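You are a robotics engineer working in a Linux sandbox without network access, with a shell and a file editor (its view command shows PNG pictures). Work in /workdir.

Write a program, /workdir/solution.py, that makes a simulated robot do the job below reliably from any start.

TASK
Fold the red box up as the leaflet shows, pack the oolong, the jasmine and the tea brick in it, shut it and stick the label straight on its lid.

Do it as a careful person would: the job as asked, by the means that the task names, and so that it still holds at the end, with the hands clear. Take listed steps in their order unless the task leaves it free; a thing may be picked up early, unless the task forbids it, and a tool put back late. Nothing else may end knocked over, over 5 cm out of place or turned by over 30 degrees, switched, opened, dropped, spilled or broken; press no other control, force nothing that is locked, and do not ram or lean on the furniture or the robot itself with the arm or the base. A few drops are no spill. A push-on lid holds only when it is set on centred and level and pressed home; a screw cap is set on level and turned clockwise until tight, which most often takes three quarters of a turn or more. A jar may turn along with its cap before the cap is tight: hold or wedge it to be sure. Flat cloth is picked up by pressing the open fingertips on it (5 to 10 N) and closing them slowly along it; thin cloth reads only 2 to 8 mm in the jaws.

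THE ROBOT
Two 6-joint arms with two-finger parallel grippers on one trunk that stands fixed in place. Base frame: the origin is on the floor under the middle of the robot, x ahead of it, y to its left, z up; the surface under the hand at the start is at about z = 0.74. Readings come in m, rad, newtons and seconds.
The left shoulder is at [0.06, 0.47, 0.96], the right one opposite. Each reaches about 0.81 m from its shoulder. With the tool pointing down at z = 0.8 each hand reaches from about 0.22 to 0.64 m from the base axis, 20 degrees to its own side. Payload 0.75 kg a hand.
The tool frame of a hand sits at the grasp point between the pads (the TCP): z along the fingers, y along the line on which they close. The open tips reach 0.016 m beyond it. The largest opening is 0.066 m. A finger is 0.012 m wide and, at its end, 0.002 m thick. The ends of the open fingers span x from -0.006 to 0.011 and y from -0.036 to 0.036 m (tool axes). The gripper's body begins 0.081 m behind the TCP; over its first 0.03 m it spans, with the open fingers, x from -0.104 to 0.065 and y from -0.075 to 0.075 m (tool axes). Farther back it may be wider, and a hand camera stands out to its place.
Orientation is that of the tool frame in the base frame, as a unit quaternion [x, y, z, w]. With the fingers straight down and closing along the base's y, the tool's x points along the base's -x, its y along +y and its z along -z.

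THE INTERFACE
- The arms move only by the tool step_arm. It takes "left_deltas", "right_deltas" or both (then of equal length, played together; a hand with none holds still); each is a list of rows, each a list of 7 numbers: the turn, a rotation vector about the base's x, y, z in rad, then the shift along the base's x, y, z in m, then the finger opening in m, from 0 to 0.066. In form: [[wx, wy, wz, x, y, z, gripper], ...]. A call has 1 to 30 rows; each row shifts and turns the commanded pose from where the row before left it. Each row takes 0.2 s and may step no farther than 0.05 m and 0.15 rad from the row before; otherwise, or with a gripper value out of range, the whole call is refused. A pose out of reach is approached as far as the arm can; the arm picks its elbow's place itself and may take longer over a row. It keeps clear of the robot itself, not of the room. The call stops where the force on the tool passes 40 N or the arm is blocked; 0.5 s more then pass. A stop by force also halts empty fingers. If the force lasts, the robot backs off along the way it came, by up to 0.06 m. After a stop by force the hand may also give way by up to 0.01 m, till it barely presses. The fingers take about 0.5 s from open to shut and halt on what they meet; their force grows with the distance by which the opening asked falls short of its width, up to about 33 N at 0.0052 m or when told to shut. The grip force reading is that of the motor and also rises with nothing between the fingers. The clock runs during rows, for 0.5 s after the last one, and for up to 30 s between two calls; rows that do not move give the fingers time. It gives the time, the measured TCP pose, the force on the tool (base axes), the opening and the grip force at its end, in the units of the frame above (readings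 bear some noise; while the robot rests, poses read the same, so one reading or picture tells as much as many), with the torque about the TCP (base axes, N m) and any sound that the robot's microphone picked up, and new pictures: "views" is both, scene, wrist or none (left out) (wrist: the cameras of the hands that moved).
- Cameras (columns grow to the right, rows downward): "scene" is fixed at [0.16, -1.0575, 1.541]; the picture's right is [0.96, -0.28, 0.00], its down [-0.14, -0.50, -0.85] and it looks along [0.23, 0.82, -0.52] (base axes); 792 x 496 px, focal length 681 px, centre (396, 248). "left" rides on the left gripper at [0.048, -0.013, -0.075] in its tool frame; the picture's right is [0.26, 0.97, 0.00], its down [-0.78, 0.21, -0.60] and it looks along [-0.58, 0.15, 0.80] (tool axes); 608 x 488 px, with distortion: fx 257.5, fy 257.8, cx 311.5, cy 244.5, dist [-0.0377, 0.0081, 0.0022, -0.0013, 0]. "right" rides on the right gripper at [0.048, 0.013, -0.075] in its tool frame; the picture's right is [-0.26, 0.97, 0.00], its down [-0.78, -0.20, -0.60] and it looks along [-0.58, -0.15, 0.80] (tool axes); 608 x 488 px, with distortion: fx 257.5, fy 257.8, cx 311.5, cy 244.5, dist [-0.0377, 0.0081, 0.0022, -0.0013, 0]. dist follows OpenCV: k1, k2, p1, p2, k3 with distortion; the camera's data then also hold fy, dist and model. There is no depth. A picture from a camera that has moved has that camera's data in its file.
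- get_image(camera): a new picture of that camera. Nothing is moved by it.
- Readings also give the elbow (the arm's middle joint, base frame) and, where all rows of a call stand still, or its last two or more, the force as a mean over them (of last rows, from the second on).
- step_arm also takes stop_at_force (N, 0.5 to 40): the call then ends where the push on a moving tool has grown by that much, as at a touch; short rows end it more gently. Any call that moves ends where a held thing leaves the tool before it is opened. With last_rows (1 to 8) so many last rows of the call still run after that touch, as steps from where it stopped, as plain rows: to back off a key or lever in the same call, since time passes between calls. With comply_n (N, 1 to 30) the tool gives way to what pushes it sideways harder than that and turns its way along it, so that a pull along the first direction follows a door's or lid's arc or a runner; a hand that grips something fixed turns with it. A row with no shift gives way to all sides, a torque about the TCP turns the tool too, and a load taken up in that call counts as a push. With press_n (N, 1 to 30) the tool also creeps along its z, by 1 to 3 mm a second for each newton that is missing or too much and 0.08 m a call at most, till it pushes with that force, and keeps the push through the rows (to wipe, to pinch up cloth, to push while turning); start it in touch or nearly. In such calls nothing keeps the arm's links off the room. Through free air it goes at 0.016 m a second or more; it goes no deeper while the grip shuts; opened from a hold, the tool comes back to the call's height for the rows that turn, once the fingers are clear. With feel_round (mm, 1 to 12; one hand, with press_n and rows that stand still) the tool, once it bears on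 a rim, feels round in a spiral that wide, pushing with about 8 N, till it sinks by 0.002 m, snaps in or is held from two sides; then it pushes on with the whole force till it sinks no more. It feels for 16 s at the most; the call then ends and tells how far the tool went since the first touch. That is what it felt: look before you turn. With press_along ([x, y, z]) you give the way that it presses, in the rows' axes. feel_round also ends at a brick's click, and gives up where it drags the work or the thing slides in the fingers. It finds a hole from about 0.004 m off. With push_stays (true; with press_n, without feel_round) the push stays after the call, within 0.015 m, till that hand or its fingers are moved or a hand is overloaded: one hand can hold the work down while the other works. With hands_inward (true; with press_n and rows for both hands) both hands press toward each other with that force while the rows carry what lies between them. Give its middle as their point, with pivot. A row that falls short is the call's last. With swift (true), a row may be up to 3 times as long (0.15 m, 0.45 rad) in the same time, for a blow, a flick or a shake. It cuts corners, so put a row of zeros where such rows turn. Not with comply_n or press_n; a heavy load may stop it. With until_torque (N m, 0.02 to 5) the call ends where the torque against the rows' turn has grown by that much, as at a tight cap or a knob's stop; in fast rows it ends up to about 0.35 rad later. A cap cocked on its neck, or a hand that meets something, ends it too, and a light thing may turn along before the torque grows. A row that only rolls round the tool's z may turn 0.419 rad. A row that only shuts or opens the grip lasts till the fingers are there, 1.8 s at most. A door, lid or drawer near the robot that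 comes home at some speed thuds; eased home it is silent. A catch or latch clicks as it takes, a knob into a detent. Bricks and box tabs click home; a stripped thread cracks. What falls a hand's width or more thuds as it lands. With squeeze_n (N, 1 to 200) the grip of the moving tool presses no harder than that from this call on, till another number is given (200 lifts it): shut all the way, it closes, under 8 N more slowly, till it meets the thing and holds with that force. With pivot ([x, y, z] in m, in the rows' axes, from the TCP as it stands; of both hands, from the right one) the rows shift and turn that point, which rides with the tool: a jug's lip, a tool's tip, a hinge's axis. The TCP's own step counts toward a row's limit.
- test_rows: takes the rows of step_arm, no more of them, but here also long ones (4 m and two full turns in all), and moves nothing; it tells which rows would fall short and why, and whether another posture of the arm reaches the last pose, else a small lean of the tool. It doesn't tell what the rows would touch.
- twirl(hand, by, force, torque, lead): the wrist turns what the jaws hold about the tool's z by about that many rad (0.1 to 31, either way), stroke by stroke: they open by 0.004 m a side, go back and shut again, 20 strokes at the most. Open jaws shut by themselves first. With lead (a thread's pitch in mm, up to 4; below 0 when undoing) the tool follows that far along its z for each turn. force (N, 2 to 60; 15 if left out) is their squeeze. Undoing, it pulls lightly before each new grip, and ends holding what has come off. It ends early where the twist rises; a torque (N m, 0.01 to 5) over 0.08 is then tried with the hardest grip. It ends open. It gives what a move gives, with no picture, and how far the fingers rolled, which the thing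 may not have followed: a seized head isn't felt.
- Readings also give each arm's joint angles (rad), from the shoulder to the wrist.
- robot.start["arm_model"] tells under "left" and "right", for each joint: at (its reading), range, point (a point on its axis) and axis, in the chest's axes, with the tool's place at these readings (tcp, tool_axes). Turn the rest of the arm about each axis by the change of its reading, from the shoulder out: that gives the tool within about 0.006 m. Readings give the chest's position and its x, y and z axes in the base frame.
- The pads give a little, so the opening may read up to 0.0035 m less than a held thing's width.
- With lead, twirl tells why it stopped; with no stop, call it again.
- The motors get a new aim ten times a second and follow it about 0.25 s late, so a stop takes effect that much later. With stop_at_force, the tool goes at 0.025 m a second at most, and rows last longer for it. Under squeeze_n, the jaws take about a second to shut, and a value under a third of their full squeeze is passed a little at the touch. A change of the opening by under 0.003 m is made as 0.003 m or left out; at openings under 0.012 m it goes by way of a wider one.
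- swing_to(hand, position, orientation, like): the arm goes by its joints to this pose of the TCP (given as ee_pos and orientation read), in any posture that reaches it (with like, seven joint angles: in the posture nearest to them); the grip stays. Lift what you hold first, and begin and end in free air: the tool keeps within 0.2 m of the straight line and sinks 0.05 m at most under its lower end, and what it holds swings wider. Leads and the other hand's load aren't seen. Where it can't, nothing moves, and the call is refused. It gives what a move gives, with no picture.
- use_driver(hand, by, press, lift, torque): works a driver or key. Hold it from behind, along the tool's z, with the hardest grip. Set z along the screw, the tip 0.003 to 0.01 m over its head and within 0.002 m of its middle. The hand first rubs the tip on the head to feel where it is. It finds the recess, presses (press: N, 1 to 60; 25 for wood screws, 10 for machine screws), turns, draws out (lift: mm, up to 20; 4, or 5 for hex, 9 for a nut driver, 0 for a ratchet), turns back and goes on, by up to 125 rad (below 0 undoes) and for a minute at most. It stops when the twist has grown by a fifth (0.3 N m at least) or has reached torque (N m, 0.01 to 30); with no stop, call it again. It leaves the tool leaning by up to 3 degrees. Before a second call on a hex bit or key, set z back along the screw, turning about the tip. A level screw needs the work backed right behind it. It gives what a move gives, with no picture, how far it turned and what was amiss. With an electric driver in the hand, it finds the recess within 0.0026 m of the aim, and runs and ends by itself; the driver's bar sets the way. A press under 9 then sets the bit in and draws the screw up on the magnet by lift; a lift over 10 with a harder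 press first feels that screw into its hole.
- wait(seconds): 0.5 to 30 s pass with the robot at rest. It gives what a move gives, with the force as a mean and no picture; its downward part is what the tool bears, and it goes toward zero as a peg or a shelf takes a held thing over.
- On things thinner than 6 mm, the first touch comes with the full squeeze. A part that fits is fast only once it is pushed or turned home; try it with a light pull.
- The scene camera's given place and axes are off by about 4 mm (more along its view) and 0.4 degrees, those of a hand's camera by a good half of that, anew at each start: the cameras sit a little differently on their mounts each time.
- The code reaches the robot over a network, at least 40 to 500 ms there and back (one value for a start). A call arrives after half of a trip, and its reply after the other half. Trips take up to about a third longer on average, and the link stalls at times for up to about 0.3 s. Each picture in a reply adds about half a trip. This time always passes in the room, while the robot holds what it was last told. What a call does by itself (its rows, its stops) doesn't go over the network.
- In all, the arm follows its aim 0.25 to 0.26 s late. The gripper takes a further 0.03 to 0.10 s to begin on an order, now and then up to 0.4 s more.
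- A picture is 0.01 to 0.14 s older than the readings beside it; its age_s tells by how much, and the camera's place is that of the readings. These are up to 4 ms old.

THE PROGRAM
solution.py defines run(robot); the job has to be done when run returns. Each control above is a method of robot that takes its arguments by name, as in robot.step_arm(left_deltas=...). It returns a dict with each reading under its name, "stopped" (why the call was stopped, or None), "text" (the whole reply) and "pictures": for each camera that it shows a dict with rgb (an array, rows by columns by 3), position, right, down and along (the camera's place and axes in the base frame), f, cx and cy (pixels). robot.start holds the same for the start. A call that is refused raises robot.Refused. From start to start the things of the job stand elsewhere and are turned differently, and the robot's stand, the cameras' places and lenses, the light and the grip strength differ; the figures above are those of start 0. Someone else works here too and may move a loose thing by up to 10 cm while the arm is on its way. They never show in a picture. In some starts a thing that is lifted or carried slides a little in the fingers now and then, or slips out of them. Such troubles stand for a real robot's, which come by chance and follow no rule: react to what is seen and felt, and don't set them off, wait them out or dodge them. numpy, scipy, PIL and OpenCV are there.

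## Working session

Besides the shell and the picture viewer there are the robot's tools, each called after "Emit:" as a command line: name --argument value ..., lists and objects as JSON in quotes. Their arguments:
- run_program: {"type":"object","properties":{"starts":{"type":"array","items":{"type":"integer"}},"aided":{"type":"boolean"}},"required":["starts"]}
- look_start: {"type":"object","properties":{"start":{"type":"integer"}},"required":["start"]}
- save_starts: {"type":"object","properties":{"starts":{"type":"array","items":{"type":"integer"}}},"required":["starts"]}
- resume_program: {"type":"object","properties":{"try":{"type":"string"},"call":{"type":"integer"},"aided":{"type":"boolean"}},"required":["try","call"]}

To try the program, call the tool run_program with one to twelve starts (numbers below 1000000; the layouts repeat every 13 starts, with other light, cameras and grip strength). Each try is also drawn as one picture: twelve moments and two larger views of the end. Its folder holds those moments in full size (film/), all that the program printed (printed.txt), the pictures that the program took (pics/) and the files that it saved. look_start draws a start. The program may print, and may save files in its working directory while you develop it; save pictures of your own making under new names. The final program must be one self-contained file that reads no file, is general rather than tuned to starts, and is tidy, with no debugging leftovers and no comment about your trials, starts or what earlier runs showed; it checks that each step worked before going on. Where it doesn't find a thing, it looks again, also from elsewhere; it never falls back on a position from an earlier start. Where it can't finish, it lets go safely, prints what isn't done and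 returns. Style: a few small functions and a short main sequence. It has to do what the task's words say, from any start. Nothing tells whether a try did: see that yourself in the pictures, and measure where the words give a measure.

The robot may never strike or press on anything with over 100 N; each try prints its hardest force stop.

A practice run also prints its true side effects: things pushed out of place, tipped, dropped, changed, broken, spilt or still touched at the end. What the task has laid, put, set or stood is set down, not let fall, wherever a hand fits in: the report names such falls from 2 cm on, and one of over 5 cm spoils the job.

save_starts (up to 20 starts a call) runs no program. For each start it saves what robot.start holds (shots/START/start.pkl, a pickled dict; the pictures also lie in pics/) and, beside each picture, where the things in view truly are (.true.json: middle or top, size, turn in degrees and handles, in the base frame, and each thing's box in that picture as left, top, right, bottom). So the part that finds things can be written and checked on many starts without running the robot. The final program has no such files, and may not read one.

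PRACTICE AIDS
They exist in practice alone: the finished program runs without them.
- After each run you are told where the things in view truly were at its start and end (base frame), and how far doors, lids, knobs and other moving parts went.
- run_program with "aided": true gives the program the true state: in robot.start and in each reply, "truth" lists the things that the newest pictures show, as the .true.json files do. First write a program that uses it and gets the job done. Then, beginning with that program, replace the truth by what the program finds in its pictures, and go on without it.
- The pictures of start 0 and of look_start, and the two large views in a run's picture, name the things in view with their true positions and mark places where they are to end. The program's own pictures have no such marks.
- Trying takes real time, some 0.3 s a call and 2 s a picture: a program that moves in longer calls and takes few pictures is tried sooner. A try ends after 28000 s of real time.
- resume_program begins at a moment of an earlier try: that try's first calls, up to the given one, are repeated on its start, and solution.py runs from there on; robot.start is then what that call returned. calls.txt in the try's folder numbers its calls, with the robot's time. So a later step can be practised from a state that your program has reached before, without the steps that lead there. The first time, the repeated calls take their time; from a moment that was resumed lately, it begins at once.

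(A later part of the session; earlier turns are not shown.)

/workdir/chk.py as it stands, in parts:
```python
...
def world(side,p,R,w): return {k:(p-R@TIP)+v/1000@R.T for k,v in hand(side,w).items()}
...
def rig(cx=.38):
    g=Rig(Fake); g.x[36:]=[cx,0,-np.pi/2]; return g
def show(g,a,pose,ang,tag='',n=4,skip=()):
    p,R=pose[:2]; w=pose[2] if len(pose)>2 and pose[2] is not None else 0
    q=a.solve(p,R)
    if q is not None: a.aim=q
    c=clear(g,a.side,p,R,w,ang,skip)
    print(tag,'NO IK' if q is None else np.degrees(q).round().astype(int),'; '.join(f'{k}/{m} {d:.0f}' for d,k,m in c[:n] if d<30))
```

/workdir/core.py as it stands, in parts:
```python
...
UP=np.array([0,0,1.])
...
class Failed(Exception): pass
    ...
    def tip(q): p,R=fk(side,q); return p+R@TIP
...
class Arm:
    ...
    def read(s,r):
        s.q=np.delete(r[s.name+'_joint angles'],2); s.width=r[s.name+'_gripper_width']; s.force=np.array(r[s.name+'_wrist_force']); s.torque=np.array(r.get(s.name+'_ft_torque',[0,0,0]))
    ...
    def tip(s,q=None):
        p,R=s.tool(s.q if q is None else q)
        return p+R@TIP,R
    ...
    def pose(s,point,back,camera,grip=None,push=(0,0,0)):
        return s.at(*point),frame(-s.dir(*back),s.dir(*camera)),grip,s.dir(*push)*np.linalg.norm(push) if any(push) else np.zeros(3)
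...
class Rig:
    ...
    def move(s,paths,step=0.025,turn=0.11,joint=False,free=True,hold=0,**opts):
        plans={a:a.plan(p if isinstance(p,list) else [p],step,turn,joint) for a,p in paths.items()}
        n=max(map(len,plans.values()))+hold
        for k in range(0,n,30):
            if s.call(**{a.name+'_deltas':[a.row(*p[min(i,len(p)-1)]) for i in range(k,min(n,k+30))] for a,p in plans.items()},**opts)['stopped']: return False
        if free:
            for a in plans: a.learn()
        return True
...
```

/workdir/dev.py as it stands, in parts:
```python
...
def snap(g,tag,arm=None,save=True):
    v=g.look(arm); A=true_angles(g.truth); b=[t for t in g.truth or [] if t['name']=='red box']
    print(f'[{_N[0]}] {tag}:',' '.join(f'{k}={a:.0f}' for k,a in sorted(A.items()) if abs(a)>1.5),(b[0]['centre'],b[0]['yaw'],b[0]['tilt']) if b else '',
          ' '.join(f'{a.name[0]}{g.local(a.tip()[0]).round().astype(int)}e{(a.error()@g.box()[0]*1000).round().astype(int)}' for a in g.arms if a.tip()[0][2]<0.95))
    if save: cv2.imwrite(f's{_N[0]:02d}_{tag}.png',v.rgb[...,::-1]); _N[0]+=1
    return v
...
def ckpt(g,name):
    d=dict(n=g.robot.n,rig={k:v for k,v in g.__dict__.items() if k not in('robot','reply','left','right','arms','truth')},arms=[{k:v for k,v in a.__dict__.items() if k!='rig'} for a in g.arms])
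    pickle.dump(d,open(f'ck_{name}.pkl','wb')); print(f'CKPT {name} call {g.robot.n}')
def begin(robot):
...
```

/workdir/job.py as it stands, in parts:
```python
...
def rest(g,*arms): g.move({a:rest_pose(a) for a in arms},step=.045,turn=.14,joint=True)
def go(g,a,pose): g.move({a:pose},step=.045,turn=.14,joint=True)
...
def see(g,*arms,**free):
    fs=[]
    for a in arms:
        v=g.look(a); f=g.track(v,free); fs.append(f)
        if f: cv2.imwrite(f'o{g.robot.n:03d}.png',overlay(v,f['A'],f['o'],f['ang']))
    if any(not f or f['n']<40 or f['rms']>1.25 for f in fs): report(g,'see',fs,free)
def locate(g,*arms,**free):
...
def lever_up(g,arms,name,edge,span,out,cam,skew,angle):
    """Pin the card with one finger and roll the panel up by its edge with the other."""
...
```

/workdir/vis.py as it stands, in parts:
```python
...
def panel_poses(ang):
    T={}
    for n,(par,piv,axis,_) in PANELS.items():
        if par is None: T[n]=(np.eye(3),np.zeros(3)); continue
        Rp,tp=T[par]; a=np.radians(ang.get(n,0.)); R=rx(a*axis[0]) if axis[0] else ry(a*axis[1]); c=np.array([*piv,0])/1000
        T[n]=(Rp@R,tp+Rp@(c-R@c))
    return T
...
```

```bash
cd /workdir; cat vis.py dev.py geo.py job.py mk.sh
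```

```text
# ---------------------------------------------------------------- the blank
CARD=0.0026
def _mirror(poly): return [(-u,v) for u,v in poly][::-1]
def _sym(half): return half+_mirror(half)
def _flip(poly): return [(u,-v) for u,v in poly][::-1]
_EAR=[(90,54.5),(135,54.5),(138.5,58),(138.5,85),(114,100),(90,101)]
_SIDE={'outer':('base',93.3,[(93.3,-52.7),(144.3,-52.7),(144.3,52.7),(93.3,52.7)]),
       'top':('outer',144.3,[(144.3,-49.7),(151,-49.5),(151,49.5),(144.3,49.7)]),
       'inner':('top',151,[(151,-49.5),(201,-46.5),(201,46.5),(151,49.5)]),
       'bear':('back',90,_EAR),'fear':('front',90,_flip(_EAR)),
       'wing':('lid',82.5,[(82.5,105),(94,109.5),(108,121.5),(118,135),(126,150),(126,184),(82.5,198)])}
PANELS={'base':(None,None,None,_sym([(93.3,-51.5),(93.3,51.5)])),
        'front':('base',(0,-51.5),(-1,0,0),_sym([(0,-92),(7.8,-95.2),(11,-103),(90,-103),(90,-51.5)])),
        'back':('base',(0,51.5),(1,0,0),_sym([(90,51.5),(90,102.1)])),
        'lid':('back',(0,102.1),(1,0,0),_sym([(82.5,102.1),(82.5,202)])),
        'tuck':('lid',(0,202),(1,0,0),_sym([(78.5,202),(78.5,229.5),(76,239),(69,246.5),(58.5,249.5)]))}
for _n,(_p,_u,_poly) in _SIDE.items():
    for _s,_k in ((1,'R'),(-1,'L')):
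        PANELS[_n+_k]=(_p+_k if _p in _SIDE else _p,(_s*_u,0),(0,-_s,0),_poly if _s>0 else _mirror(_poly))
def panel_poses(ang):
    T={}
    for n,(par,piv,axis,_) in PANELS.items():
        if par is None: T[n]=(np.eye(3),np.zeros(3)); continue
        Rp,tp=T[par]; a=np.radians(ang.get(n,0.)); R=rx(a*axis[0]) if axis[0] else ry(a*axis[1]); c=np.array([*piv,0])/1000
        T[n]=(Rp@R,tp+Rp@(c-R@c))
    return T
def _samples(step=4.):
    S=[]
    for k,(n,(_,_,_,poly)) in enumerate(PANELS.items()):
        P=np.array(poly,float)
        for a,b in zip(P,np.roll(P,-1,0)):
            L=np.linalg.norm(b-a)
            if L<3: continue
            m=max(1,int(L/step)); t=(b-a)/L
            for f in (np.arange(m)+.5)/m: S.append([k,*((a+f*(b-a))/1000),*t])
    return np.array(S)
SAMPLES=_samples(); SK=SAMPLES[:,0].astype(int)
def model_points(ang):
    T=panel_poses(ang); Rs=np.array([T[n][0] for n in PANELS])[SK]; ts=np.array([T[n][1] for n in PANELS])[SK]
    return ts+np.einsum('nij,nj->ni',Rs[:,:,:2],SAMPLES[:,1:3]),np.einsum('nij,nj->ni',Rs[:,:,:2],SAMPLES[:,3:5]),Rs[:,:,2]
class View:
    def __init__(s,pic):
        s.rgb=np.asarray(pic['rgb']); s.p=np.array(pic['position'],float)
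        U,_,Vt=np.linalg.svd(np.array([pic['right'],pic['down'],pic['along']]).T); s.R=U@Vt
        s.f=np.array([pic['f'],pic.get('fy',pic['f'])]); s.c=np.array([pic['cx'],pic['cy']])-0.5; s.dist=pic.get('dist',[0]*5)
        s.h,s.w=s.rgb.shape[:2]
        im=cv2.GaussianBlur(s.rgb.astype(np.float32),(0,0),0.8); s.im=im
        r,g,b=np.moveaxis(im+6,2,0)
        s.redness=np.log(r/g)-0.35*np.log(g/b)
        s.bright=im.max(2); s.hidden=np.zeros((s.h,s.w),np.uint8)
    def classify(s):
        kind=np.where(s.redness>0.43,1.,np.where(s.bright>70,-1.,0.))*(s.bright>42)*(s.hidden==0)
        s.kind=cv2.resize(kind.astype(np.float32),(s.w//4,s.h//4),interpolation=cv2.INTER_AREA)
    def pix(s,Q):
        z=np.maximum(Q[...,2],0.005); x=Q[...,0]/z; y=Q[...,1]/z; k1,k2,p1,p2,_=s.dist
        r=np.minimum(x*x+y*y,4.); g=1+k1*r+k2*r*r
        cx,cy=np.clip(x,-2,2),np.clip(y,-2,2)
        return np.stack([x*g+2*p1*cx*cy+p2*(r+2*cx*cx),y*g+p1*(r+2*cy*cy)+2*p2*cx*cy],-1)*s.f+s.c
    def project(s,P): return s.pix((np.asarray(P)-s.p)@s.R)
    def rays(s,px):
        px=np.asarray(px,float).reshape(-1,2); t=(px-s.c)/s.f; x=t.copy()
        for _ in range(6): x+=t-(s.pix(np.c_[x,np.ones(len(x))])-s.c)/s.f
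        return np.c_[x,np.ones(len(x))]@s.R.T
    def on_plane(s,px,z):
        d=s.rays(px); return s.p+d*((z-s.p[2])/d[:,2])[:,None]
def sample(img,px):
    return cv2.remap(img,px[...,0].astype(np.float32),px[...,1].astype(np.float32),cv2.INTER_LINEAR,borderMode=cv2.BORDER_REPLICATE)
def silhouette(view,Q,N):
    m=np.zeros((view.h,view.w),np.uint8)
    for side in (-1,0,1):
        q=Q+side*N*CARD/2; px=np.clip(view.pix(q)*8,-1e5,1e5).astype(np.int32)
        for k in range(len(PANELS)):
            a=px[(SK==k)&(q[:,2]>0.01)]
            if len(a)>2: cv2.fillPoly(m,[a],1,shift=3)
    return m
def edge_matches(view,A,o,ang,reach):
    P,T,N=model_points(ang); Q,T,N=P@A.T+o,T@A.T,N@A.T
    px=view.pix(Q); t=view.pix(Q+T*1e-3)-px; t/=np.linalg.norm(t,axis=1)[:,None]+1e-9
    n=np.c_[t[:,1],-t[:,0]]
    n*=-np.sign(((view.pix(Q+np.cross(N,T)*1e-3)-px)*n).sum(1))[:,None]
    side=np.sign(((view.pix(Q+N*1e-3)-px)*n).sum(1))
    px=view.pix(Q+side[:,None]*N*CARD/2)
    i=np.flatnonzero((Q[:,2]>0.02)&(px>3).all(1)&(px<[view.w-4,view.h-4]).all(1))
    if len(i): i=i[sample(silhouette(view,Q,N).astype(np.float32),px[i,None]+n[i,None]*np.array([2.2,3.5,5.])[:,None]).max(1)<0.3]
    if len(i)==0: return i,side[i],n[i],px[i]
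    d=np.arange(-reach-4,reach+4.1,1.); line=px[i,None]+n[i,None]*d[:,None]
    red=sample(view.redness,line)
    lit=(sample(view.bright,line)>42)&(sample(view.hidden,line)==0)&(line>0).all(2)&(line<[view.w-1,view.h-1]).all(2)
    a,b=red[:,:-8],red[:,8:]; slope=np.maximum(red[:,3:-5]-red[:,5:-3],0)
    good=(np.maximum(a,red[:,2:-6])>0.5)&(np.minimum(b,red[:,6:-2])<0.36)&(a>0.36)&lit[:,:-8]&lit[:,8:]
    score=np.where(good,slope/(1+(d[4:-4]/reach)**2),0)
    j=score.argmax(1); found=score.max(1)>0.04
    w=np.where(np.abs(np.arange(score.shape[1])-j[:,None])<=2,slope**2,0)+1e-12
    off=(w*d[4:-4]).sum(1)/w.sum(1)
    i,off=i[found],off[found]
    return i,side[i],n[i],px[i]+n[i]*off[:,None]
def fit_box(view,A0,o0,S,ang,free):
    """Box pose in the camera's axes and the free fold angles, from the red outline."""
    names=list(free); x=np.zeros(6+len(names)); prior=np.zeros((len(x),len(x)))
    prior[:6,:6]=np.linalg.inv(S); prior[6:,6:]=np.diag([free[n]**-2. for n in names]); eps=np.r_[[1e-5]*6,[1e-3]*len(names)]
    def state(x):
        D=expm(x[:3])
        return D@A0,D@o0+x[3:6],{**ang,**{n:ang.get(n,0)+x[6+k] for k,n in enumerate(names)}}
    for reach in (36,28,20,14,10,7,5,4,3):
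        i,side,n,tgt=edge_matches(view,*state(x),reach)
        if len(i)<12: return None
        def res(x):
            A,o,a=state(x); P,_,N=model_points(a)
            return ((view.pix((P[i]+side[:,None]*N[i]*CARD/2)@A.T+o)-tgt)*n).sum(1)
        r0=res(x); J=np.stack([(res(x+d)-r0)/e for e,d in zip(eps,np.diag(eps))],1); dx=np.zeros(len(x))
        for it in range(5):
            c=max(0.8,reach/(2+it)); w=1/(1+((r0+J@dx)/c)**2)**2/(c*c*8)
            H=J.T@(J*w[:,None])+prior; dx=-np.linalg.solve(H,J.T@(w*r0)+prior@x)
        x=x+dx; r=r0+J@dx
    A,o,a=state(x); cov=np.linalg.inv(H)
    return dict(A=A,o=o,ang=a,n=int((np.abs(r)<1.5).sum()),rms=float(np.sqrt(np.mean(np.minimum(r*r,4)))),cov=cov,x=x,sd={n:cov[6+k,6+k]**.5 for k,n in enumerate(names)})
def _corners(poly,step=20.):
    P=np.array(poly,float)
    return np.vstack([np.linspace(a,b,int(np.linalg.norm(b-a)/step)+1,endpoint=False) for a,b in zip(P,np.roll(P,-1,0))])/1000
CORNERS={n:_corners(p[3]) for n,p in PANELS.items()}
def cover(view,A,o,poses):
    """The box as this view would show it, at a quarter of the picture's size."""
    m=np.zeros(view.kind.shape,np.uint8)
    Q=np.vstack([CORNERS[n]@R[:,:2].T+t for n,(R,t) in poses.items()])@A.T+o
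    px=np.clip((view.pix(Q)-1.5)*2,-1e5,1e5).astype(np.int32); k=0
    for C in CORNERS.values():
        a=px[k:k+len(C)][Q[k:k+len(C),2]>0.01]; k+=len(C)
        if len(a)>2: cv2.fillPoly(m,[a],1,shift=3)
    return m
NAMES={'front wall':'front','back wall':'back','lid':'lid','tuck flap':'tuck'}
for _w,_k in (('left','L'),('right','R')):
    NAMES.update({f'{_w} front ear':'fear'+_k,f'{_w} back ear':'bear'+_k,f'{_w} outer wall':'outer'+_k,f'{_w} wall top':'top'+_k,f'{_w} inner wall':'inner'+_k,f'{_w} lid wing':'wing'+_k})
def true_angles(T): return {NAMES[t['name'][8:]]:t['now'] for t in T or [] if 'now' in t}
def true_box(T):
    b=[t for t in T or [] if t['name']=='red box']
    return np.array([*b[0]['centre'][:2],np.radians(b[0]['yaw'])]) if b else None
_N=[0]
def overlay(view,A,o,ang):
    im=view.rgb[...,::-1].copy(); Q=model_points(ang)[0]@A.T+o
    for p,z in zip(view.pix(Q),Q[:,2]):
        if z>0.01 and np.abs(p).max()<5000: cv2.circle(im,tuple(np.round(p).astype(int).tolist()),0,(255,255,0),-1)
    return im
def snap(g,tag,arm=None,save=True):
    v=g.look(arm); A=true_angles(g.truth); b=[t for t in g.truth or [] if t['name']=='red box']
    print(f'[{_N[0]}] {tag}:',' '.join(f'{k}={a:.0f}' for k,a in sorted(A.items()) if abs(a)>1.5),(b[0]['centre'],b[0]['yaw'],b[0]['tilt']) if b else '',
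          ' '.join(f'{a.name[0]}{g.local(a.tip()[0]).round().astype(int)}e{(a.error()@g.box()[0]*1000).round().astype(int)}' for a in g.arms if a.tip()[0][2]<0.95))
    if save: cv2.imwrite(f's{_N[0]:02d}_{tag}.png',v.rgb[...,::-1]); _N[0]+=1
    return v
def calibrate(g):
    L,R=g.arms
    for a in g.arms: g.fit_fingers(g.look(a,g.robot.start['pictures'][a.name]))
    for k,(x,y,z,fw,inw,roll) in enumerate([(.30,.14,.92,0,.1,.3),(.36,.13,.86,.2,.5,1.5),(.24,.13,.85,.6,.1,.5),(.40,.15,.86,-.4,.4,1.3),(.34,.2,.85,.1,.9,2.2)]):
        c=g.at(0,0)
        g.move({a:(np.array([x+c[0]-.36,y*a.side+c[1],z]),frame([fw,-a.side*inw,-1],[-np.cos(roll),a.side*np.sin(roll),0])) for a in g.arms},step=.04,joint=True)
        for a in g.arms:
            v=g.look(a); f=g.track(v); None
    f=g.track(g.look())

class Counter:
    def __init__(s,robot): s._r=robot; s.n=0; s.start=robot.start; s.Refused=robot.Refused
    def __getattr__(s,k):
        f=getattr(s._r,k)
        def call(**a):
            s.n+=1; return f(**a)
        return call
def ckpt(g,name):
    d=dict(n=g.robot.n,rig={k:v for k,v in g.__dict__.items() if k not in('robot','reply','left','right','arms','truth')},arms=[{k:v for k,v in a.__dict__.items() if k!='rig'} for a in g.arms])
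    pickle.dump(d,open(f'ck_{name}.pkl','wb')); print(f'CKPT {name} call {g.robot.n}')
def begin(robot):
    g=Rig.__new__(Rig); robot=Counter(robot)
    if RESUME:
        d=pickle.loads(RESUME); g.__dict__.update(d['rig']); g.robot=robot; g.reply=robot.start; robot.n=d['n']
        g.left,g.right=g.arms=tuple(Arm.__new__(Arm) for _ in range(2))
        for a,s in zip(g.arms,d['arms']): a.__dict__.update(s); a.rig=g
        return g
    g.__init__(robot)
    g.x[36:]=true_box(robot.start['truth']); g.P[36:,36:]=np.diag([.001,.001,.01])**2
    calibrate(g); ckpt(g,'cal')
    return g
W3=np.array([0,0,1.])
def cs(deg): return np.cos(np.radians(deg)),np.sin(np.radians(deg))
def crease_pose(a,heel,out,cam,skew,angle,width,lift=0.,grip=None,push=0.):
    """One fingertip at heel, the other one width away on a panel that has risen by angle."""
    out,cam=np.array(out,float),np.array(cam,float); c,s=cs(angle); ck,sk=cs(skew)
    span=out*c+W3*s; normal=W3*c-out*s
    point=np.array([*heel,2.6+lift])+span*width/2+normal*4.7*abs(sk)
    return a.pose(point,normal*ck+cam*sk,cam,width/1000 if grip is None else grip,(0,0,-push))
def ear_pose(a,v,angle,grip,away=0.,slant=50,u=114,s=27,cam=-1):
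    """The fingers astride the ear of the front (v=-1) or back (v=1) wall, which stands at angle."""
    c,sn=cs(angle); up=np.array([0,v*c,sn]); U=np.array([1.,0,0]); ck,sk=cs(slant); back=U*ck+up*sk
    return a.pose(np.array([u,51.5*v,1.3])+up*s+back*away,back,-cam*(U*sk-up*ck),grip)
def rest_pose(a): return a.pose((215,-70,150),(.45,-.25,1),(1,-.3,0),OPEN)
def rest(g,*arms): g.move({a:rest_pose(a) for a in arms},step=.045,turn=.14,joint=True)
def go(g,a,pose): g.move({a:pose},step=.045,turn=.14,joint=True)
def backed(pose,d): return (pose[0]-pose[1][:,2]*d,*pose[1:3])
def raised(pose,d): return (pose[0]+UP*d,*pose[1:3])
def report(g,tag,fs,free):
    t=true_box(g.truth); A=true_angles(g.truth)
    print('  ',tag,[f and (f['n'],round(f['rms'],1)) for f in fs],*[f"{k}={g.ang.get(k,0):.0f}/{A.get(k,np.nan):.0f}" for k in free],t is not None and (g.x[36:]-t)*1000)
def see(g,*arms,**free):
    fs=[]
    for a in arms:
        v=g.look(a); f=g.track(v,free); fs.append(f)
        if f: cv2.imwrite(f'o{g.robot.n:03d}.png',overlay(v,f['A'],f['o'],f['ang']))
    if any(not f or f['n']<40 or f['rms']>1.25 for f in fs): report(g,'see',fs,free)
def locate(g,*arms,**free):
    views=[]; T=[]
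    for a in arms: views.append(g.look(a)); T+=g.truth or []
    g.truth=T
    score,box,ang=g.search(views,g.x[36:],free,.016)
    g.x[36:]=box; g.ang.update(ang); g.loosen(.004,.03); fs=[]
    for v in views:
        f=g.track(v,{n:4 for n in free}); fs.append(f)
        if f: cv2.imwrite(f'o{g.robot.n:03d}{v.arm.name[0] if v.arm else "s"}.png',overlay(v,f['A'],f['o'],f['ang']))
    report(g,f'locate {score:.2f}',fs,free)
def lever_up(g,arms,name,edge,span,out,cam,skew,angle):
    """Pin the card with one finger and roll the panel up by its edge with the other."""
    heel=np.array(edge)-np.array(out[:2])*span; start=g.ang.get(name,0); flat=start<5
    roll={a:-3.5 if flat else 0. for a in arms}
    def pose(turn,width,**k): return {a:crease_pose(a,heel,out,cam,skew,roll[a]+turn,width,**k) for a in arms}
    def path(way,**k): return g.move({a:[w[a] for w in way] for a in arms},**k)
    wide=span+4; tight=(span-8)/1000
    g.move(pose(0,wide,lift=60),step=.045,turn=.14,joint=True); locate(g,*arms,**{name:3})
    g.move(pose(0,wide,lift=22),step=.015); see(g,*arms)
    g.move(pose(0,wide,lift=8),step=.004)
    for a in arms: g.settle(a)
    g.move(pose(0,wide,lift=1,push=11),free=False)
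    for _ in range(9 if flat else 0):
        T=[a.torque@np.cross(UP,a.dir(*out)) for a in arms]
        outer=[a for a,t in zip(arms,T) if t<.25]
        if not outer: break
        for a in outer: roll[a]+=.6
        g.move(pose(0,wide,lift=1,push=11),free=False)
    path([pose(k,span,lift=1,push=11,grip=tight) for k in (0,0,0,0,0,.5,1,2,4)],free=False,squeeze_n=6); w=np.array([a.width for a in arms])*1000
    path([pose(angle,span-3,lift=1,push=11,grip=tight)],free=False,turn=.06,squeeze_n=7,hold=3)
    print('  width',span,list(roll.values()),w,np.array([a.width for a in arms])*1000,[a.force for a in arms]); snap(g,name,arms[-1])
    path([pose(angle-27,span-2,lift=1,push=8,grip=tight)],free=False,turn=.1)
    path([pose(angle-27,wide,lift=2),pose(angle-27,wide,lift=6),pose(angle-27,wide,lift=30)],free=False,step=.012,squeeze_n=200)
    g.move(pose(0,wide,lift=60),step=.02,turn=.14)
    g.ang[name]=start+angle-27; locate(g,*arms,**{name:10})
def turn_wall(g,a,v,helper=None):
    name='back' if v>0 else 'front'
    go(g,a,ear_pose(a,v,55,.044,25,u=135,s=50)); see(g,a,**{name:5})
    g.move({a:ear_pose(a,v,55,.044,0)},step=.012); snap(g,'astride',a)
    g.move({a:ear_pose(a,v,55,0)},free=False,hold=2,squeeze_n=200); print('  width',a.width)
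    if helper: let_go(g,helper); rest(g,helper)
    snap(g,'gripped',a)
    g.move({a:[ear_pose(a,v,k,0) for k in (65,75,85,95,105,115)]},free=False,turn=.08); snap(g,'over',a); snap(g,'over',g.left)
    g.move({a:[ear_pose(a,v,k,0) for k in (105,90)]},free=False,turn=.08)
    g.move({a:ear_pose(a,v,90,.03)},free=False,hold=1); g.move({a:ear_pose(a,v,90,.03,50)},step=.015); g.loosen(.008,.08)
    g.ang[name]=90; see(g,a,**{name:10}); rest(g,a); see(g,a,**{name:10}); see(g,g.left,**{name:10}); snap(g,'up',g.left)
# mk.sh X.py [checkpoint.pkl]
cat core.py vis.py dev.py geo.py job.py > solution.py
python3 -c "
import sys,pickle
f=sys.argv[1] if len(sys.argv)>1 else None
print('RESUME='+(repr(open(f,'rb').read()) if f else 'None'))
if f: print('resume at call',pickle.load(open(f,'rb'))['n'],file=sys.stderr)" $2 >> solution.py
cat $1 >> solution.py
```

```bash
cd /workdir; cat e.py; cat chk.py; cat sv.sh mont.py; ls runs runs/019_start7; cat runs/019_start7/printed.txt | tail -40
```

```text
def run(robot):
    g=begin(robot); L,R=g.arms
    for v,name in ((-1,'front'),(1,'back')):
        lever_up(g,g.arms,name,(102,101*v),60,(0,v,0),(1,0,0),12,42)
        lever_up(g,g.arms,name,(105,100*v),58,(0,v,0),(1,0,0),12,42)
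    rest(g,L,R); locate(g,L,R,front=3,back=3)
    ckpt(g,'creased')
exec(open('core.py').read()); exec(open('vis.py').read())
def _hull(a,b,n=14):
    a,b=np.array(a,float),np.array(b,float); P=[]
    for f in np.linspace(0,1,n):
        z,x0,x1,y0,y1=a+f*(b-a)
        for s in np.linspace(0,1,max(3,int((x1-x0)/5))): P+=[(x0+s*(x1-x0),y0,z),(x0+s*(x1-x0),y1,z)]
        for s in np.linspace(0,1,max(3,int((y1-y0)/5))): P+=[(x0,y0+s*(y1-y0),z),(x1,y0+s*(y1-y0),z)]
    return np.array(P)
def hand(side,w):
    h=w*500; H={}
    f=np.r_[_hull((4,-5,11,0.5,7),(-9,-10,13.5,1,13.6),4),_hull((-9,-10,13.5,1,13.6),(-78,-20,20,5,36))]
    H['f+']=f+[0,h,0]; H['f-']=(f+[0,h,0])*[1,-1,1]
    H['rail']=_hull((-81,-22,22,-75,75),(-105,-22,22,-75,75),6)
    H['motor']=_hull((-105,-28,28,-32,32),(-230,-28,28,-32,32))
    H['d405']=np.r_[_hull((-84,-104,-58,-22,22),(-128,-104,-58,-22,22),8),_hull((-105,-60,-22,-22,22),(-135,-60,-22,-22,22),6)]
    H['cam']=_hull((-70,38,65,-13*side-14,-13*side+14),(-98,38,65,-13*side-14,-13*side+14),6)
    return H
def plate_dist(P,poly):
    A=np.array(poly,float); B=np.roll(A,-1,0); D=B-A; q=P[:,None,:2]-A
    t=np.clip((q*D).sum(2)/np.maximum((D*D).sum(1),1e-9),0,1); d=np.linalg.norm(q-t[...,None]*D,axis=2).min(1)
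    y=P[:,1:2]; cr=((A[:,1]>y)!=(B[:,1]>y))&(P[:,:1]<A[:,0]+(y-A[:,1])*D[:,0]/np.where(D[:,1]==0,1e-9,D[:,1]))
    return np.hypot(np.where(cr.sum(1)%2==1,0,d),P[:,2])-1.3
def world(side,p,R,w): return {k:(p-R@TIP)+v/1000@R.T for k,v in hand(side,w).items()}
def clear(g,side,p,R,w,ang,skip=()):
    T=panel_poses(ang); Rb,tb=g.box(); out=[]
    for k,W in world(side,p,R,w).items():
        out.append(((W[:,2].min()-TABLE)*1000,k,'table'))
        out.append((np.maximum(W[:,0]-.17,W[:,2]-.84).min()*1000,k,'platform'))
        B=(W-tb)@Rb
        for n,(Rp,tp) in T.items():
            if n in skip or (Rp[2,2]>.999 and abs(tp[2])<1e-4): continue
            out.append((plate_dist((B-tp)@Rp*1000,PANELS[n][3]).min(),k,n))
    return sorted(out)
class Fake:
    start={s+k:v for s in('left','right') for k,v in(('_joint angles',[.9,.2,0,1.3,0,1.6,.9]),('_gripper_width',.066),('_wrist_force',[0,0,0]))}
def rig(cx=.38):
    g=Rig(Fake); g.x[36:]=[cx,0,-np.pi/2]; return g
def show(g,a,pose,ang,tag='',n=4,skip=()):
    p,R=pose[:2]; w=pose[2] if len(pose)>2 and pose[2] is not None else 0
    q=a.solve(p,R)
    if q is not None: a.aim=q
    c=clear(g,a.side,p,R,w,ang,skip)
    print(tag,'NO IK' if q is None else np.degrees(q).round().astype(int),'; '.join(f'{k}/{m} {d:.0f}' for d,k,m in c[:n] if d<30))
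# sv.sh cols scale [glob] : montage of the newest run's snaps
d=${4:-$(ls -td runs/*/ | head -1)}; python3 mont.py v/a.png $1 $2 $d/${3:-s*}.png
import cv2,sys,numpy as np
def mont(files,out,cols=3,scale=1.0,labels=None):
    ims=[cv2.imread(f) if isinstance(f,str) else f for f in files]
    ims=[cv2.resize(i,None,fx=scale,fy=scale,interpolation=cv2.INTER_AREA if scale<1 else cv2.INTER_CUBIC) for i in ims]
    h=max(i.shape[0] for i in ims); w=max(i.shape[1] for i in ims)
    rows=(len(ims)+cols-1)//cols
    M=np.zeros((rows*h,cols*w,3),np.uint8)
    for k,i in enumerate(ims):
        M[k//cols*h:k//cols*h+i.shape[0],k%cols*w:k%cols*w+i.shape[1]]=i
        t=labels[k] if labels else (files[k][-22:] if isinstance(files[k],str) else str(k))
        cv2.putText(M,t,(k%cols*w+4,k//cols*h+14),0,0.45,(0,255,255),1)
    cv2.imwrite(out,M)
if __name__=='__main__':
    mont(sys.argv[4:],sys.argv[1],int(sys.argv[2]),float(sys.argv[3]))
runs:
002_start1
003_start0
004_start4
004_start7
005_start7
006_start1
007_start7
008_start7
009_start7
010_start7
011_start7
012_start7
013_start7
014_start7
015_start7
016_start7
017_start7
018_start7
019_start7

runs/019_start7:
calls.txt
ck_creased.pkl
film
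film.png
o049l.png
o049r.png
o051.png
o052.png
o069l.png
o069r.png
o072l.png
o072r.png
o074.png
o075.png
o093l.png
o093r.png
o096l.png
o096r.png
o098.png
o099.png
o111l.png
o111r.png
o114l.png
o114r.png
o116.png
o117.png
o131l.png
o131r.png
o134l.png
o134r.png
pics
printed.txt
s00_front.png
s01_front.png
s02_back.png
s03_back.png
solution.py
   locate 0.97 [(193, 0.5), (201, 0.5)] front=1/0 [0.3 0.4 6.5]
  width 60 [-1.6999999999999997, -2.3] [60.1 60.2] [51.1 50. ] [array([-13.2,   1.4,  20.4]), array([-10.9,  -2.5,  19.9])]
[0] front: front=3 innerL=18 innerR=18 ([0.362, -0.027, 0.741], -89.0, 0) l[-108  -58   20]e[-6  4 -3] r[106 -59  21]e[ 4  4 -2]
   locate 0.97 [(179, 0.6), (194, 0.5)] front=4/3 [ 0.2  0.4 -1.3]
   locate 0.97 [(188, 0.6), (199, 0.5)] front=4/3 [ 0.2  0.4 -1.1]
  width 58 [-1.6999999999999997, -1.6999999999999997] [60.1 59.2] [54.8 54. ] [array([-14.3,   2.5,  23.7]), array([-14.4,  -3.5,  24.8])]
[1] front: fearL=11 fearR=8 front=50 innerL=18 innerR=18 ([0.363, -0.026, 0.741], -89.0, 0) l[-109  -60   20]e[-4  3 -2] r[108 -61  22]e[3 1 0]
   locate 0.98 [(164, 0.7), (184, 0.6)] front=20/19 [-0.   0.2  5.8]
   locate 0.97 [(150, 0.8), (156, 0.7)] back=-0/-0 [-0.9  0.5  5. ]
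  width 60 [-2.9, -2.9] [52.8 50.4] [52.  51.7] [array([ 1.3,  5.2, 14.1]), array([-5.4, -7.1, 22.6])]
[2] back: innerL=18 innerR=18 ([0.367, -0.025, 0.741], -90.0, 0) l[-107   62   21]e[-5  0 -1] r[106  63  22]e[4 1 0]
   locate 0.96 [(156, 0.7), (157, 0.7)] back=-0/0 [-1.2  0.4 -1. ]
   locate 0.97 [(159, 0.7), (158, 0.7)] back=-0/nan [-1.1  0.4 -1.8]
  width 58 [-2.9, -2.9] [50.8 50. ] [49.3 48. ] [array([ 0.8,  2.6, 14.6]), array([-1.3, -2.6, 20. ])]
[3] back: innerL=18 innerR=18 ([0.366, -0.024, 0.741], -90.0, 0) l[-109   61   21]e[-4 -2 -1] r[110  60  21]e[ 5 -3 -1]
   locate 0.96 [(158, 0.7), (156, 0.7)] back=-0/0 [-0.8  0.5  5.4]
   locate 0.91 [(254, 0.4), (240, 0.5)] front=22/nan back=-0/nan [ 0.2 -0.   5.5]
CKPT creased call 134
```

View /workdir/start0/pics/000_scene.png

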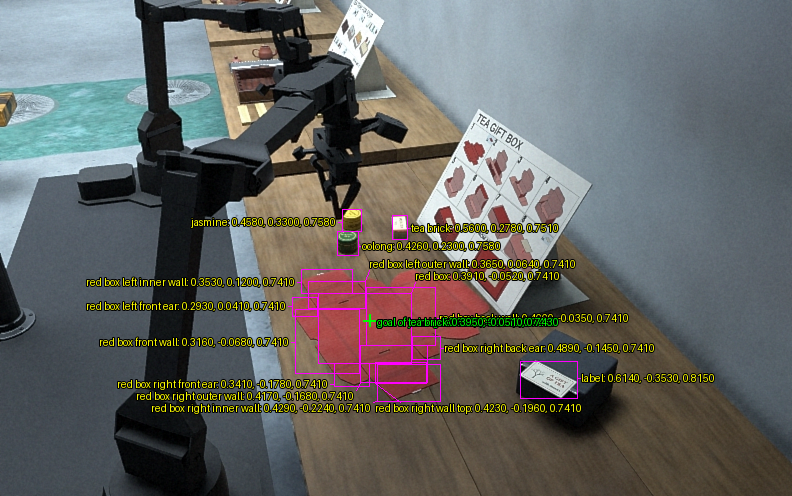

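```bash
cd /workdir; python3 mont.py v/a.png 2 0.9 runs/019_start7/s01_front.png runs/019_start7/s02_back.png runs/019_start7/o098.png runs/019_start7/o099.png
```

```text
(no output)
```

View /workdir/v/a.png

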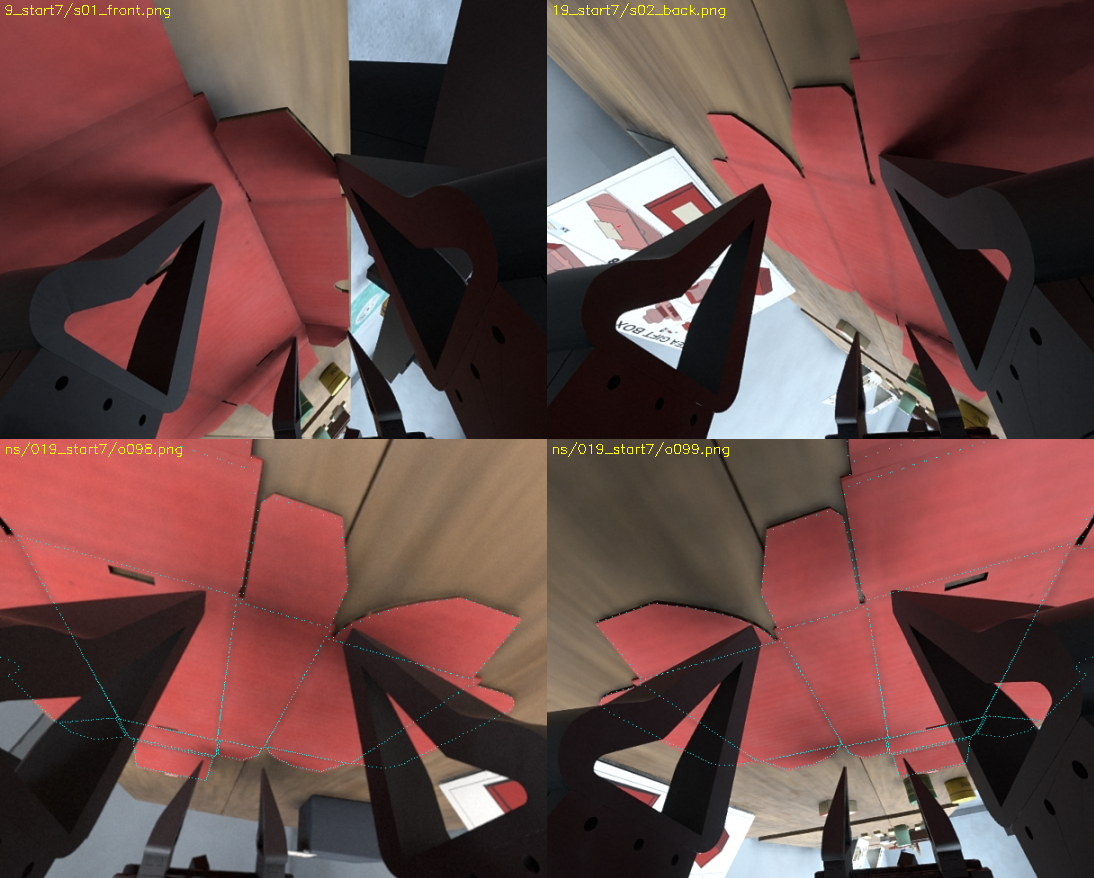

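```bash
cd /workdir
cat > geo.py <<'E'
W3=np.array([0,0,1.])
def cs(deg): return np.cos(np.radians(deg)),np.sin(np.radians(deg))
def crease_pose(a,heel,out,cam,skew,angle,width,lift=0.,grip=None,push=0.):
    """One fingertip at heel, the other one width away on a panel that has risen by angle."""
    out,cam=np.array(out,float),np.array(cam,float); c,s=cs(angle); ck,sk=cs(skew)
    span=out*c+W3*s; normal=W3*c-out*s
    point=np.array([*heel,2.6+lift])+span*width/2+normal*4.7*abs(sk)
    return a.pose(point,normal*ck+cam*sk,cam,width/1000 if grip is None else grip,(0,0,-push))
def astride(a,panel,ang,point,slant,cam,grip,away=0.,push=(0,0,0)):
    """The fingers on either face of a panel, the tips at point, the hand lying in its plane."""
    R,t=panel_poses(ang)[panel]; c,s=cs(slant); back=R@[c,s,0]
    return a.pose(R@[*point,0]+t*1000+W3*1.3+back*away,back,cam*(R@[-s,c,0]),grip,push)
def ear_pose(a,v,wall,ear,grip,away=0.,push=(0,0,0),slant=28,point=(112,78)):
    name,panel=('back','bearR') if v>0 else ('front','fearR')
    return astride(a,panel,{name:wall,panel:ear},(point[0],v*point[1]),v*slant,-v,grip,away,push)
E
cat > t.py <<'E'
exec(open('chk.py').read()); exec(open('geo.py').read())
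for cx in (.36,.39):
    g=rig(cx); a=g.right; print('cx',cx)
    for v in (1,-1):
        nm,pn=('back','bearR') if v>0 else ('front','fearR')
        for skew in (10,20,28):
            a.aim=np.array([.9,.2,1.3,0,1.6,.9])
            for ang in (0,44): show(g,a,crease_pose(a,(82,71*v),(1,0,0),(0,-1,0),skew,ang,56),{},f'crease v{v} skew{skew} {ang}',n=2)
        a.aim=np.array([.9,.2,1.3,0,1.6,.9])
        show(g,a,ear_pose(a,v,0,45,.05),{pn:20,'innerR':18},'astride')
        for w,e in ((0,45),(30,45),(60,30),(90,0),(120,0)): show(g,a,ear_pose(a,v,w,e,.003),{nm:w,pn:e,'innerR':18},f'turn {w} {e}',skip=(pn,))
E
python3 t.py
```

```text
cx 0.36
crease v1 skew10 0 [ 47  44  82 -10  47  53] f+/table 14; f-/table 14
crease v1 skew10 44 NO IK f+/table 6
crease v1 skew20 0 [ 50  41  90 -25  38  68] f+/table 13; f-/table 13
crease v1 skew20 44 NO IK f+/table 5
crease v1 skew28 0 [ 53  40  95 -42  34  86] f+/table 12; f-/table 12
crease v1 skew28 44 [ 62  66  48 -45  91  60] f+/table 4; rail/table 27
astride [26 59 66 52 77 -9] f-/table -1; f-/bearR 4; rail/table 16; d405/table 28
turn 0 45 [26 59 66 52 77 -9] f-/table 16; rail/table 16; f+/table 23; d405/table 28
turn 30 45 [ 31  41  94  57  44 -34] f-/back 27; f+/back 27
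turn 60 30 [  31   37  113  102   36 -106] cam/innerR 25; f-/back 27; f+/back 27; f-/wingR 28
turn 90 0 [  26   43  109   98   54 -148] cam/innerR 14; cam/table 14; f-/wingR 27; f+/wingR 27
turn 120 0 [ 31  42 121 128  55 161] cam/table -1; rail/innerR 4; cam/innerR 5; rail/table 12
crease v-1 skew10 0 [ 62  32 106 -15  37  73] f+/table 14; f-/table 14
crease v-1 skew10 44 [ 69  60  59 -24 100  70] f+/table 6
crease v-1 skew20 0 [ 66  32 110 -34  34  94] f+/table 13; f-/table 13
crease v-1 skew20 44 [ 73  57  67 -31  94  73] f+/table 5; cam/platform 22
crease v-1 skew28 0 [ 70  32 113 -49  35 111] cam/platform 11; f+/table 12
crease v-1 skew28 44 [ 75  55  72 -38  90  77] f+/table 4; cam/platform 11
astride [  63   31  139 -168   41   62] d405/platform -48; f+/table -1; motor/platform 0; f+/fearR 4
turn 0 45 [  63   31  139 -168   41   62] d405/platform -48; motor/platform 0; f+/table 16; rail/table 16
turn 30 45 [ 48  25 129 -69 -22 -36] d405/platform 9; f+/front 27; f-/front 27
turn 60 30 [ 36  33 123 -87 -45  -1] cam/innerR 20; f+/front 27; f-/front 27; f+/table 29
turn 90 0 [ 34  37 129 -63 -55  14] cam/table 14; cam/innerR 14; f+/table 27; f-/table 27
turn 120 0 [ 28  44 116 -86 -63  56] rail/innerR 4; cam/table 12; cam/innerR 12; rail/table 12
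cx 0.39
crease v1 skew10 0 [44 47 75 -9 50 50] f+/table 14; f-/table 14
crease v1 skew10 44 NO IK f+/table 6
crease v1 skew20 0 [ 47  44  84 -23  40  63] f+/table 13; f-/table 13
crease v1 skew20 44 NO IK f+/table 5
crease v1 skew28 0 [ 50  43  89 -39  35  79] f+/table 12; f-/table 12
crease v1 skew28 44 NO IK f+/table 4; rail/table 27
astride [24 65 53 50 82 -4] f-/table -1; f-/bearR 4; rail/table 16; d405/table 28
turn 0 45 [24 65 53 50 82 -4] f-/table 16; rail/table 16; f+/table 23; d405/table 28
turn 30 45 [ 29  44  86  53  48 -31] f-/back 27; f+/back 27
turn 60 30 [  29   39  106   95   37 -100] cam/innerR 25; f-/back 27; f+/back 27; f-/wingR 28
turn 90 0 [  24   46  102   94   54 -143] cam/innerR 14; cam/table 14; f-/wingR 27; f+/wingR 27
turn 120 0 [ 28  44 115 123  53 166] cam/table -1; rail/innerR 4; cam/innerR 5; rail/table 12
crease v-1 skew10 0 [ 58  34 102 -14  39  68] f+/table 14; f-/table 14
crease v-1 skew10 44 [ 66  62  54 -26 101  66] f+/table 6
crease v-1 skew20 0 [ 62  33 107 -32  35  88] f+/table 13; f-/table 13
crease v-1 skew20 44 [ 70  59  62 -33  94  70] f+/table 5
crease v-1 skew28 0 [ 66  33 110 -49  35 106] f+/table 12; f-/table 12
crease v-1 skew28 44 [ 72  57  69 -39  90  74] f+/table 4; rail/table 27
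astride [  57   32  136    5  -39 -117] d405/platform -21; f+/table -1; f+/fearR 4; rail/table 16
turn 0 45 [  57   32  136    5  -39 -117] d405/platform -21; f+/table 16; rail/table 16; motor/platform 17
turn 30 45 [ 44  27 124 -79 -23 -28] f+/front 27; f-/front 27
turn 60 30 [ 33  35 117 -93 -46   4] cam/innerR 20; f+/front 27; f-/front 27; f+/table 29
turn 90 0 [ 31  38 124 -69 -54  19] cam/table 14; cam/innerR 14; f+/table 27; f-/table 27
turn 120 0 [ 26  46 109 -91 -64  61] rail/innerR 4; cam/table 12; cam/innerR 12; rail/table 12
```

```bash
cd /workdir; cat >> geo.py <<'E'
def hold_pose(a,u,v,lift=0.,push=0.,lean=(.6,-.3,1)):
    return a.pose((u,v,2.6+2.5+lift),lean,(1,0,0),.004,(0,0,-push))
E
cat > t.py <<'E'
exec(open('chk.py').read()); exec(open('geo.py').read())
def gap(A,B):
    from scipy.spatial import cKDTree
    W=[world(s,p[0],p[1],p[2] or 0) for s,p in ((1,A),(-1,B))]
    return min((cKDTree(x).query(y)[0].min()*1000,k,m) for k,x in W[0].items() for m,y in W[1].items())
for v,cx in ((1,.35),(-1,.41)):
    g=rig(cx); a=g.right; print('cx',cx); L=g.left
    nm,pn=('back','bearR') if v>0 else ('front','fearR'); o={'innerR':18,'innerL':18,**({'back':85} if v<0 else {})}
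    a.aim=np.array([.9,.2,1.3,0,1.6,.9])
    for ang in (0,44): show(g,a,crease_pose(a,(82,71*v),(1,0,0),(0,-1,0),22,ang,56),o,f'crease v{v} {ang}',n=2)
    H=hold_pose(L,-25,25*v); L.aim=np.array([.9,.2,1.3,0,1.6,.9]); show(g,L,H,{**o,nm:70},'hold')
    for sl in (10,20):
        a.aim=np.array([.9,.2,1.3,0,1.6,.9])
        show(g,a,ear_pose(a,v,0,42,.046,slant=sl),{pn:20,**o},f'astride {sl}')
        for w,e in ((0,42),(25,42),(50,35),(70,25),(85,15)): P=ear_pose(a,v,w,e,.003,slant=sl); show(g,a,P,{nm:w,pn:e,**o},f' turn {w} {e} gap {gap(H,P)[0]:.0f}',skip=(pn,),n=3)
    for sl in (50,60):
        for w in (58,90,120): P=ear_pose(a,v,w,0,.003,slant=sl); show(g,a,P,{nm:w,**o},f' over {sl} {w}',skip=(pn,),n=3)
E
python3 t.py
```

```text
cx 0.35
crease v1 0 [ 52  40  93 -30  37  74] f+/table 13; f-/table 13
crease v1 44 NO IK f+/table 5
hold [ 56  44  89  18  13 -54] f-/table 9; rail/lid 10; f+/table 12; f+/back 22
astride 10 [ 27  47  92  67  52 -27] f-/table 1; f-/bearR 4; rail/table 21; f-/innerR 22
 turn 0 42 gap 94 [ 27  47  92  67  52 -27] f-/table 17; rail/table 21; f+/table 24
 turn 25 42 gap 63 [ 32  37 109  94  34 -67] f-/table 26
 turn 50 35 gap 72 [  34   38  121  135   44 -126] cam/innerR 14; f-/innerR 24; rail/table 26
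 turn 70 25 gap 92 [  32   45  123  139   62 -152] cam/table -0; cam/innerR 1; f-/innerR 12
 turn 85 15 gap 95 [  28   50  119  130   71 -166] cam/table -15; cam/innerR -0; f-/innerR 10
astride 20 [ 26  52  81  59  65 -19] f-/table -1; f-/bearR 4; rail/table 15; f-/innerR 26
 turn 0 42 gap 96 [ 26  52  81  59  65 -19] f-/table 15; rail/table 15; f+/table 23
 turn 25 42 gap 66 [ 30  40 101  71  42 -46] f-/table 27; f+/back 29; f-/back 29
 turn 50 35 gap 65 [  32   36  116  112   36 -105] cam/innerR 28; f-/table 28; f-/back 29
 turn 70 25 gap 86 [  32   40  121  129   49 -142] cam/innerR 1; cam/table 17; f-/innerR 25
 turn 85 15 gap 93 [  29   43  120  126   58 -160] cam/innerR -1; cam/table 2; f-/innerR 24
 over 50 58 [ 27  51  80  55  68 -82] d405/wingR 10; f-/wingR 14; f+/wingR 14
 over 50 90 [  33   35  107   70   35 -115] d405/wingR 10; f-/wingR 14; f+/wingR 14
 over 50 120 [ 42  32 124 -30 -26 -26] d405/wingR 10; f+/wingR 14; f-/wingR 14
 over 60 58 [ 29  53  72  44  73 -72] d405/tuck 2; d405/wingR 5; f-/wingR 5
 over 60 90 [ 37  34 102  47  34 -91] d405/tuck 2; d405/wingR 5; f-/wingR 5
 over 60 120 [ 47  30 122  -6 -13 -45] d405/tuck 2; d405/wingR 5; f-/wingR 5
cx 0.41
crease v-1 0 [ 61  34 105 -35  34  89] f+/table 13; f-/table 13
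crease v-1 44 [ 68  60  61 -36  93  69] f+/table 5
hold [ 55  45  88  19  14 -56] f-/front -1; cam/front 0; f-/table 9; cam/fearL 11
astride 10 [ 42  32 128 130  34 100] f+/table 1; f+/fearR 4; rail/table 21; f+/innerR 22
 turn 0 42 gap 59 [ 42  32 128 130  34 100] f+/table 17; rail/table 21; f-/table 24
 turn 25 42 gap 56 [ 34  35 116  85  43 156] f+/table 26; cam/innerR 28
 turn 50 35 gap 85 [  28   43  106 -102  -62   -2] cam/innerR 1; cam/table 16; f+/innerR 24
 turn 70 25 gap 93 [ 25  50 103 -95 -72   9] cam/table -8; cam/innerR 1; f+/innerR 12
 turn 85 15 gap 95 [ 24  53 106 -85 -76  17] cam/table -17; cam/innerR 4; f+/innerR 10
astride 20 [ 48  33 132 159  37  80] f+/table -1; f+/fearR 4; d405/platform 12; rail/table 15
 turn 0 42 gap 60 [ 48  33 132 159  37  80] d405/platform 12; f+/table 15; rail/table 15
 turn 25 42 gap 51 [ 39  31 122 100  32 146] f+/table 27; f-/front 29; f+/front 29
 turn 50 35 gap 72 [ 31  38 112 -99 -50  -2] cam/innerR 15; f+/table 28; f+/front 29
 turn 70 25 gap 89 [ 27  44 108 -95 -62  12] cam/innerR 2; cam/table 9; f+/innerR 25
 turn 85 15 gap 93 [ 25  47 109 -88 -66  21] cam/table -0; cam/innerR 5; f+/innerR 24
 over 50 58 [ 49  30 132 -13 -31 -39] f+/front 22; f-/front 22; f+/table 23
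 over 50 90 [  37   31  115 -101  -32   57] f+/front 22; f-/front 22
 over 50 120 [  29   44   94 -121  -61   92] d405/wingR 7; d405/lid 14; d405/tuck 21
 over 60 58 [  54   28  129 -167   19  121] f+/front 19; f-/front 19; f+/table 25
 over 60 90 [  40   30  111 -128  -29   86] f+/front 19; f-/front 19
 over 60 120 [  32   45   87 -134  -65  103] d405/lid 2; d405/tuck 3; d405/wingR 5
```

```bash
cd /workdir; python3 - <<'E'
s=open('job.py').read()
s=s[:s.index('def turn_wall')]
s+='''def hold(g,a,u,v,**k):
    go(g,a,hold_pose(a,u,v,70,**k)); g.move({a:hold_pose(a,u,v,8,**k)},step=.015); g.move({a:hold_pose(a,u,v,0,12,**k)},free=False)
def let_go(g,a):
    p,R=a.tip(a.aim); g.move({a:[(p+UP*.002,R),(p+UP*.07,R)]},free=False,step=.02)
def lift_wall(g,a,v,helper):
    name,ear=('back','bearR') if v>0 else ('front','fearR')
    def pose(*k,**o): return ear_pose(a,v,*k,slant=18,**o)
    hold(g,helper,-25,20*v)
    go(g,a,pose(0,44,.044,50)); see(g,a,**{ear:4})
    g.move({a:pose(0,44,.044,20)},step=.012); see(g,a,**{ear:4})
    g.move({a:pose(0,44,.044,2)},step=.008); snap(g,'astride',a)
    g.move({a:pose(0,44,0)},free=False,hold=2,squeeze_n=200); print('  width',a.width); snap(g,'grip',a)
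    for ws in ((10,20),(30,40),(50,60)):
        g.move({a:[pose(w,44-w/8,0) for w in ws]},free=False,turn=.07); snap(g,f'lift{ws[-1]}',a)
    g.move({a:[pose(w,38,0) for w in (45,30)]},free=False)
    g.move({a:pose(30,38,.03)},free=False,hold=1); g.move({a:pose(30,38,.03,50)},step=.015)
    let_go(g,helper); g.ang[name]=30; locate(g,a,helper,**{name:10,ear:8})
def turn_wall(g,a,v):
    name,ear=('back','bearR') if v>0 else ('front','fearR')
    def pose(*k,**o): return ear_pose(a,v,*k,slant=50,point=(110,76),**o)
    go(g,a,pose(56,10,.05,50)); see(g,a,**{name:4})
    g.move({a:pose(56,10,.05)},step=.012); snap(g,'astride',a)
    g.move({a:pose(56,10,0)},free=False,hold=2,squeeze_n=200); print('  width',a.width); snap(g,'grip',a)
    for ws in ((65,75,90),(100,110,120)):
        g.move({a:[pose(w,5,0,push=(0,0,-4)) for w in ws]},free=False,turn=.08); snap(g,f'over{ws[-1]}',a); snap(g,'other',g.left)
    g.move({a:[pose(w,5,0) for w in (105,88)]},free=False,turn=.08)
    g.move({a:pose(88,5,.03)},free=False,hold=1); g.move({a:pose(88,5,.03,50)},step=.015)
    g.ang[name]=85; g.ang[ear]=10; rest(g,a); locate(g,*g.arms,**{name:12,ear:8})
'''
open('job.py','w').write(s)
E
cat > e.py <<'E'
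def run(robot):
    g=begin(robot); L,R=g.arms
    lever_up(g,[R],'bearR',(138.5,71),56,(1,0,0),(0,-1,0),25,42); ckpt(g,'ear')
    g.loud=1
    lift_wall(g,R,1,L); g.loud=0; rest(g,L); ckpt(g,'lifted')
    turn_wall(g,R,1); ckpt(g,'back')
E
sh mk.sh e.py runs/013_start7/ck_sides.pkl
```

```text
resume at call 46
```

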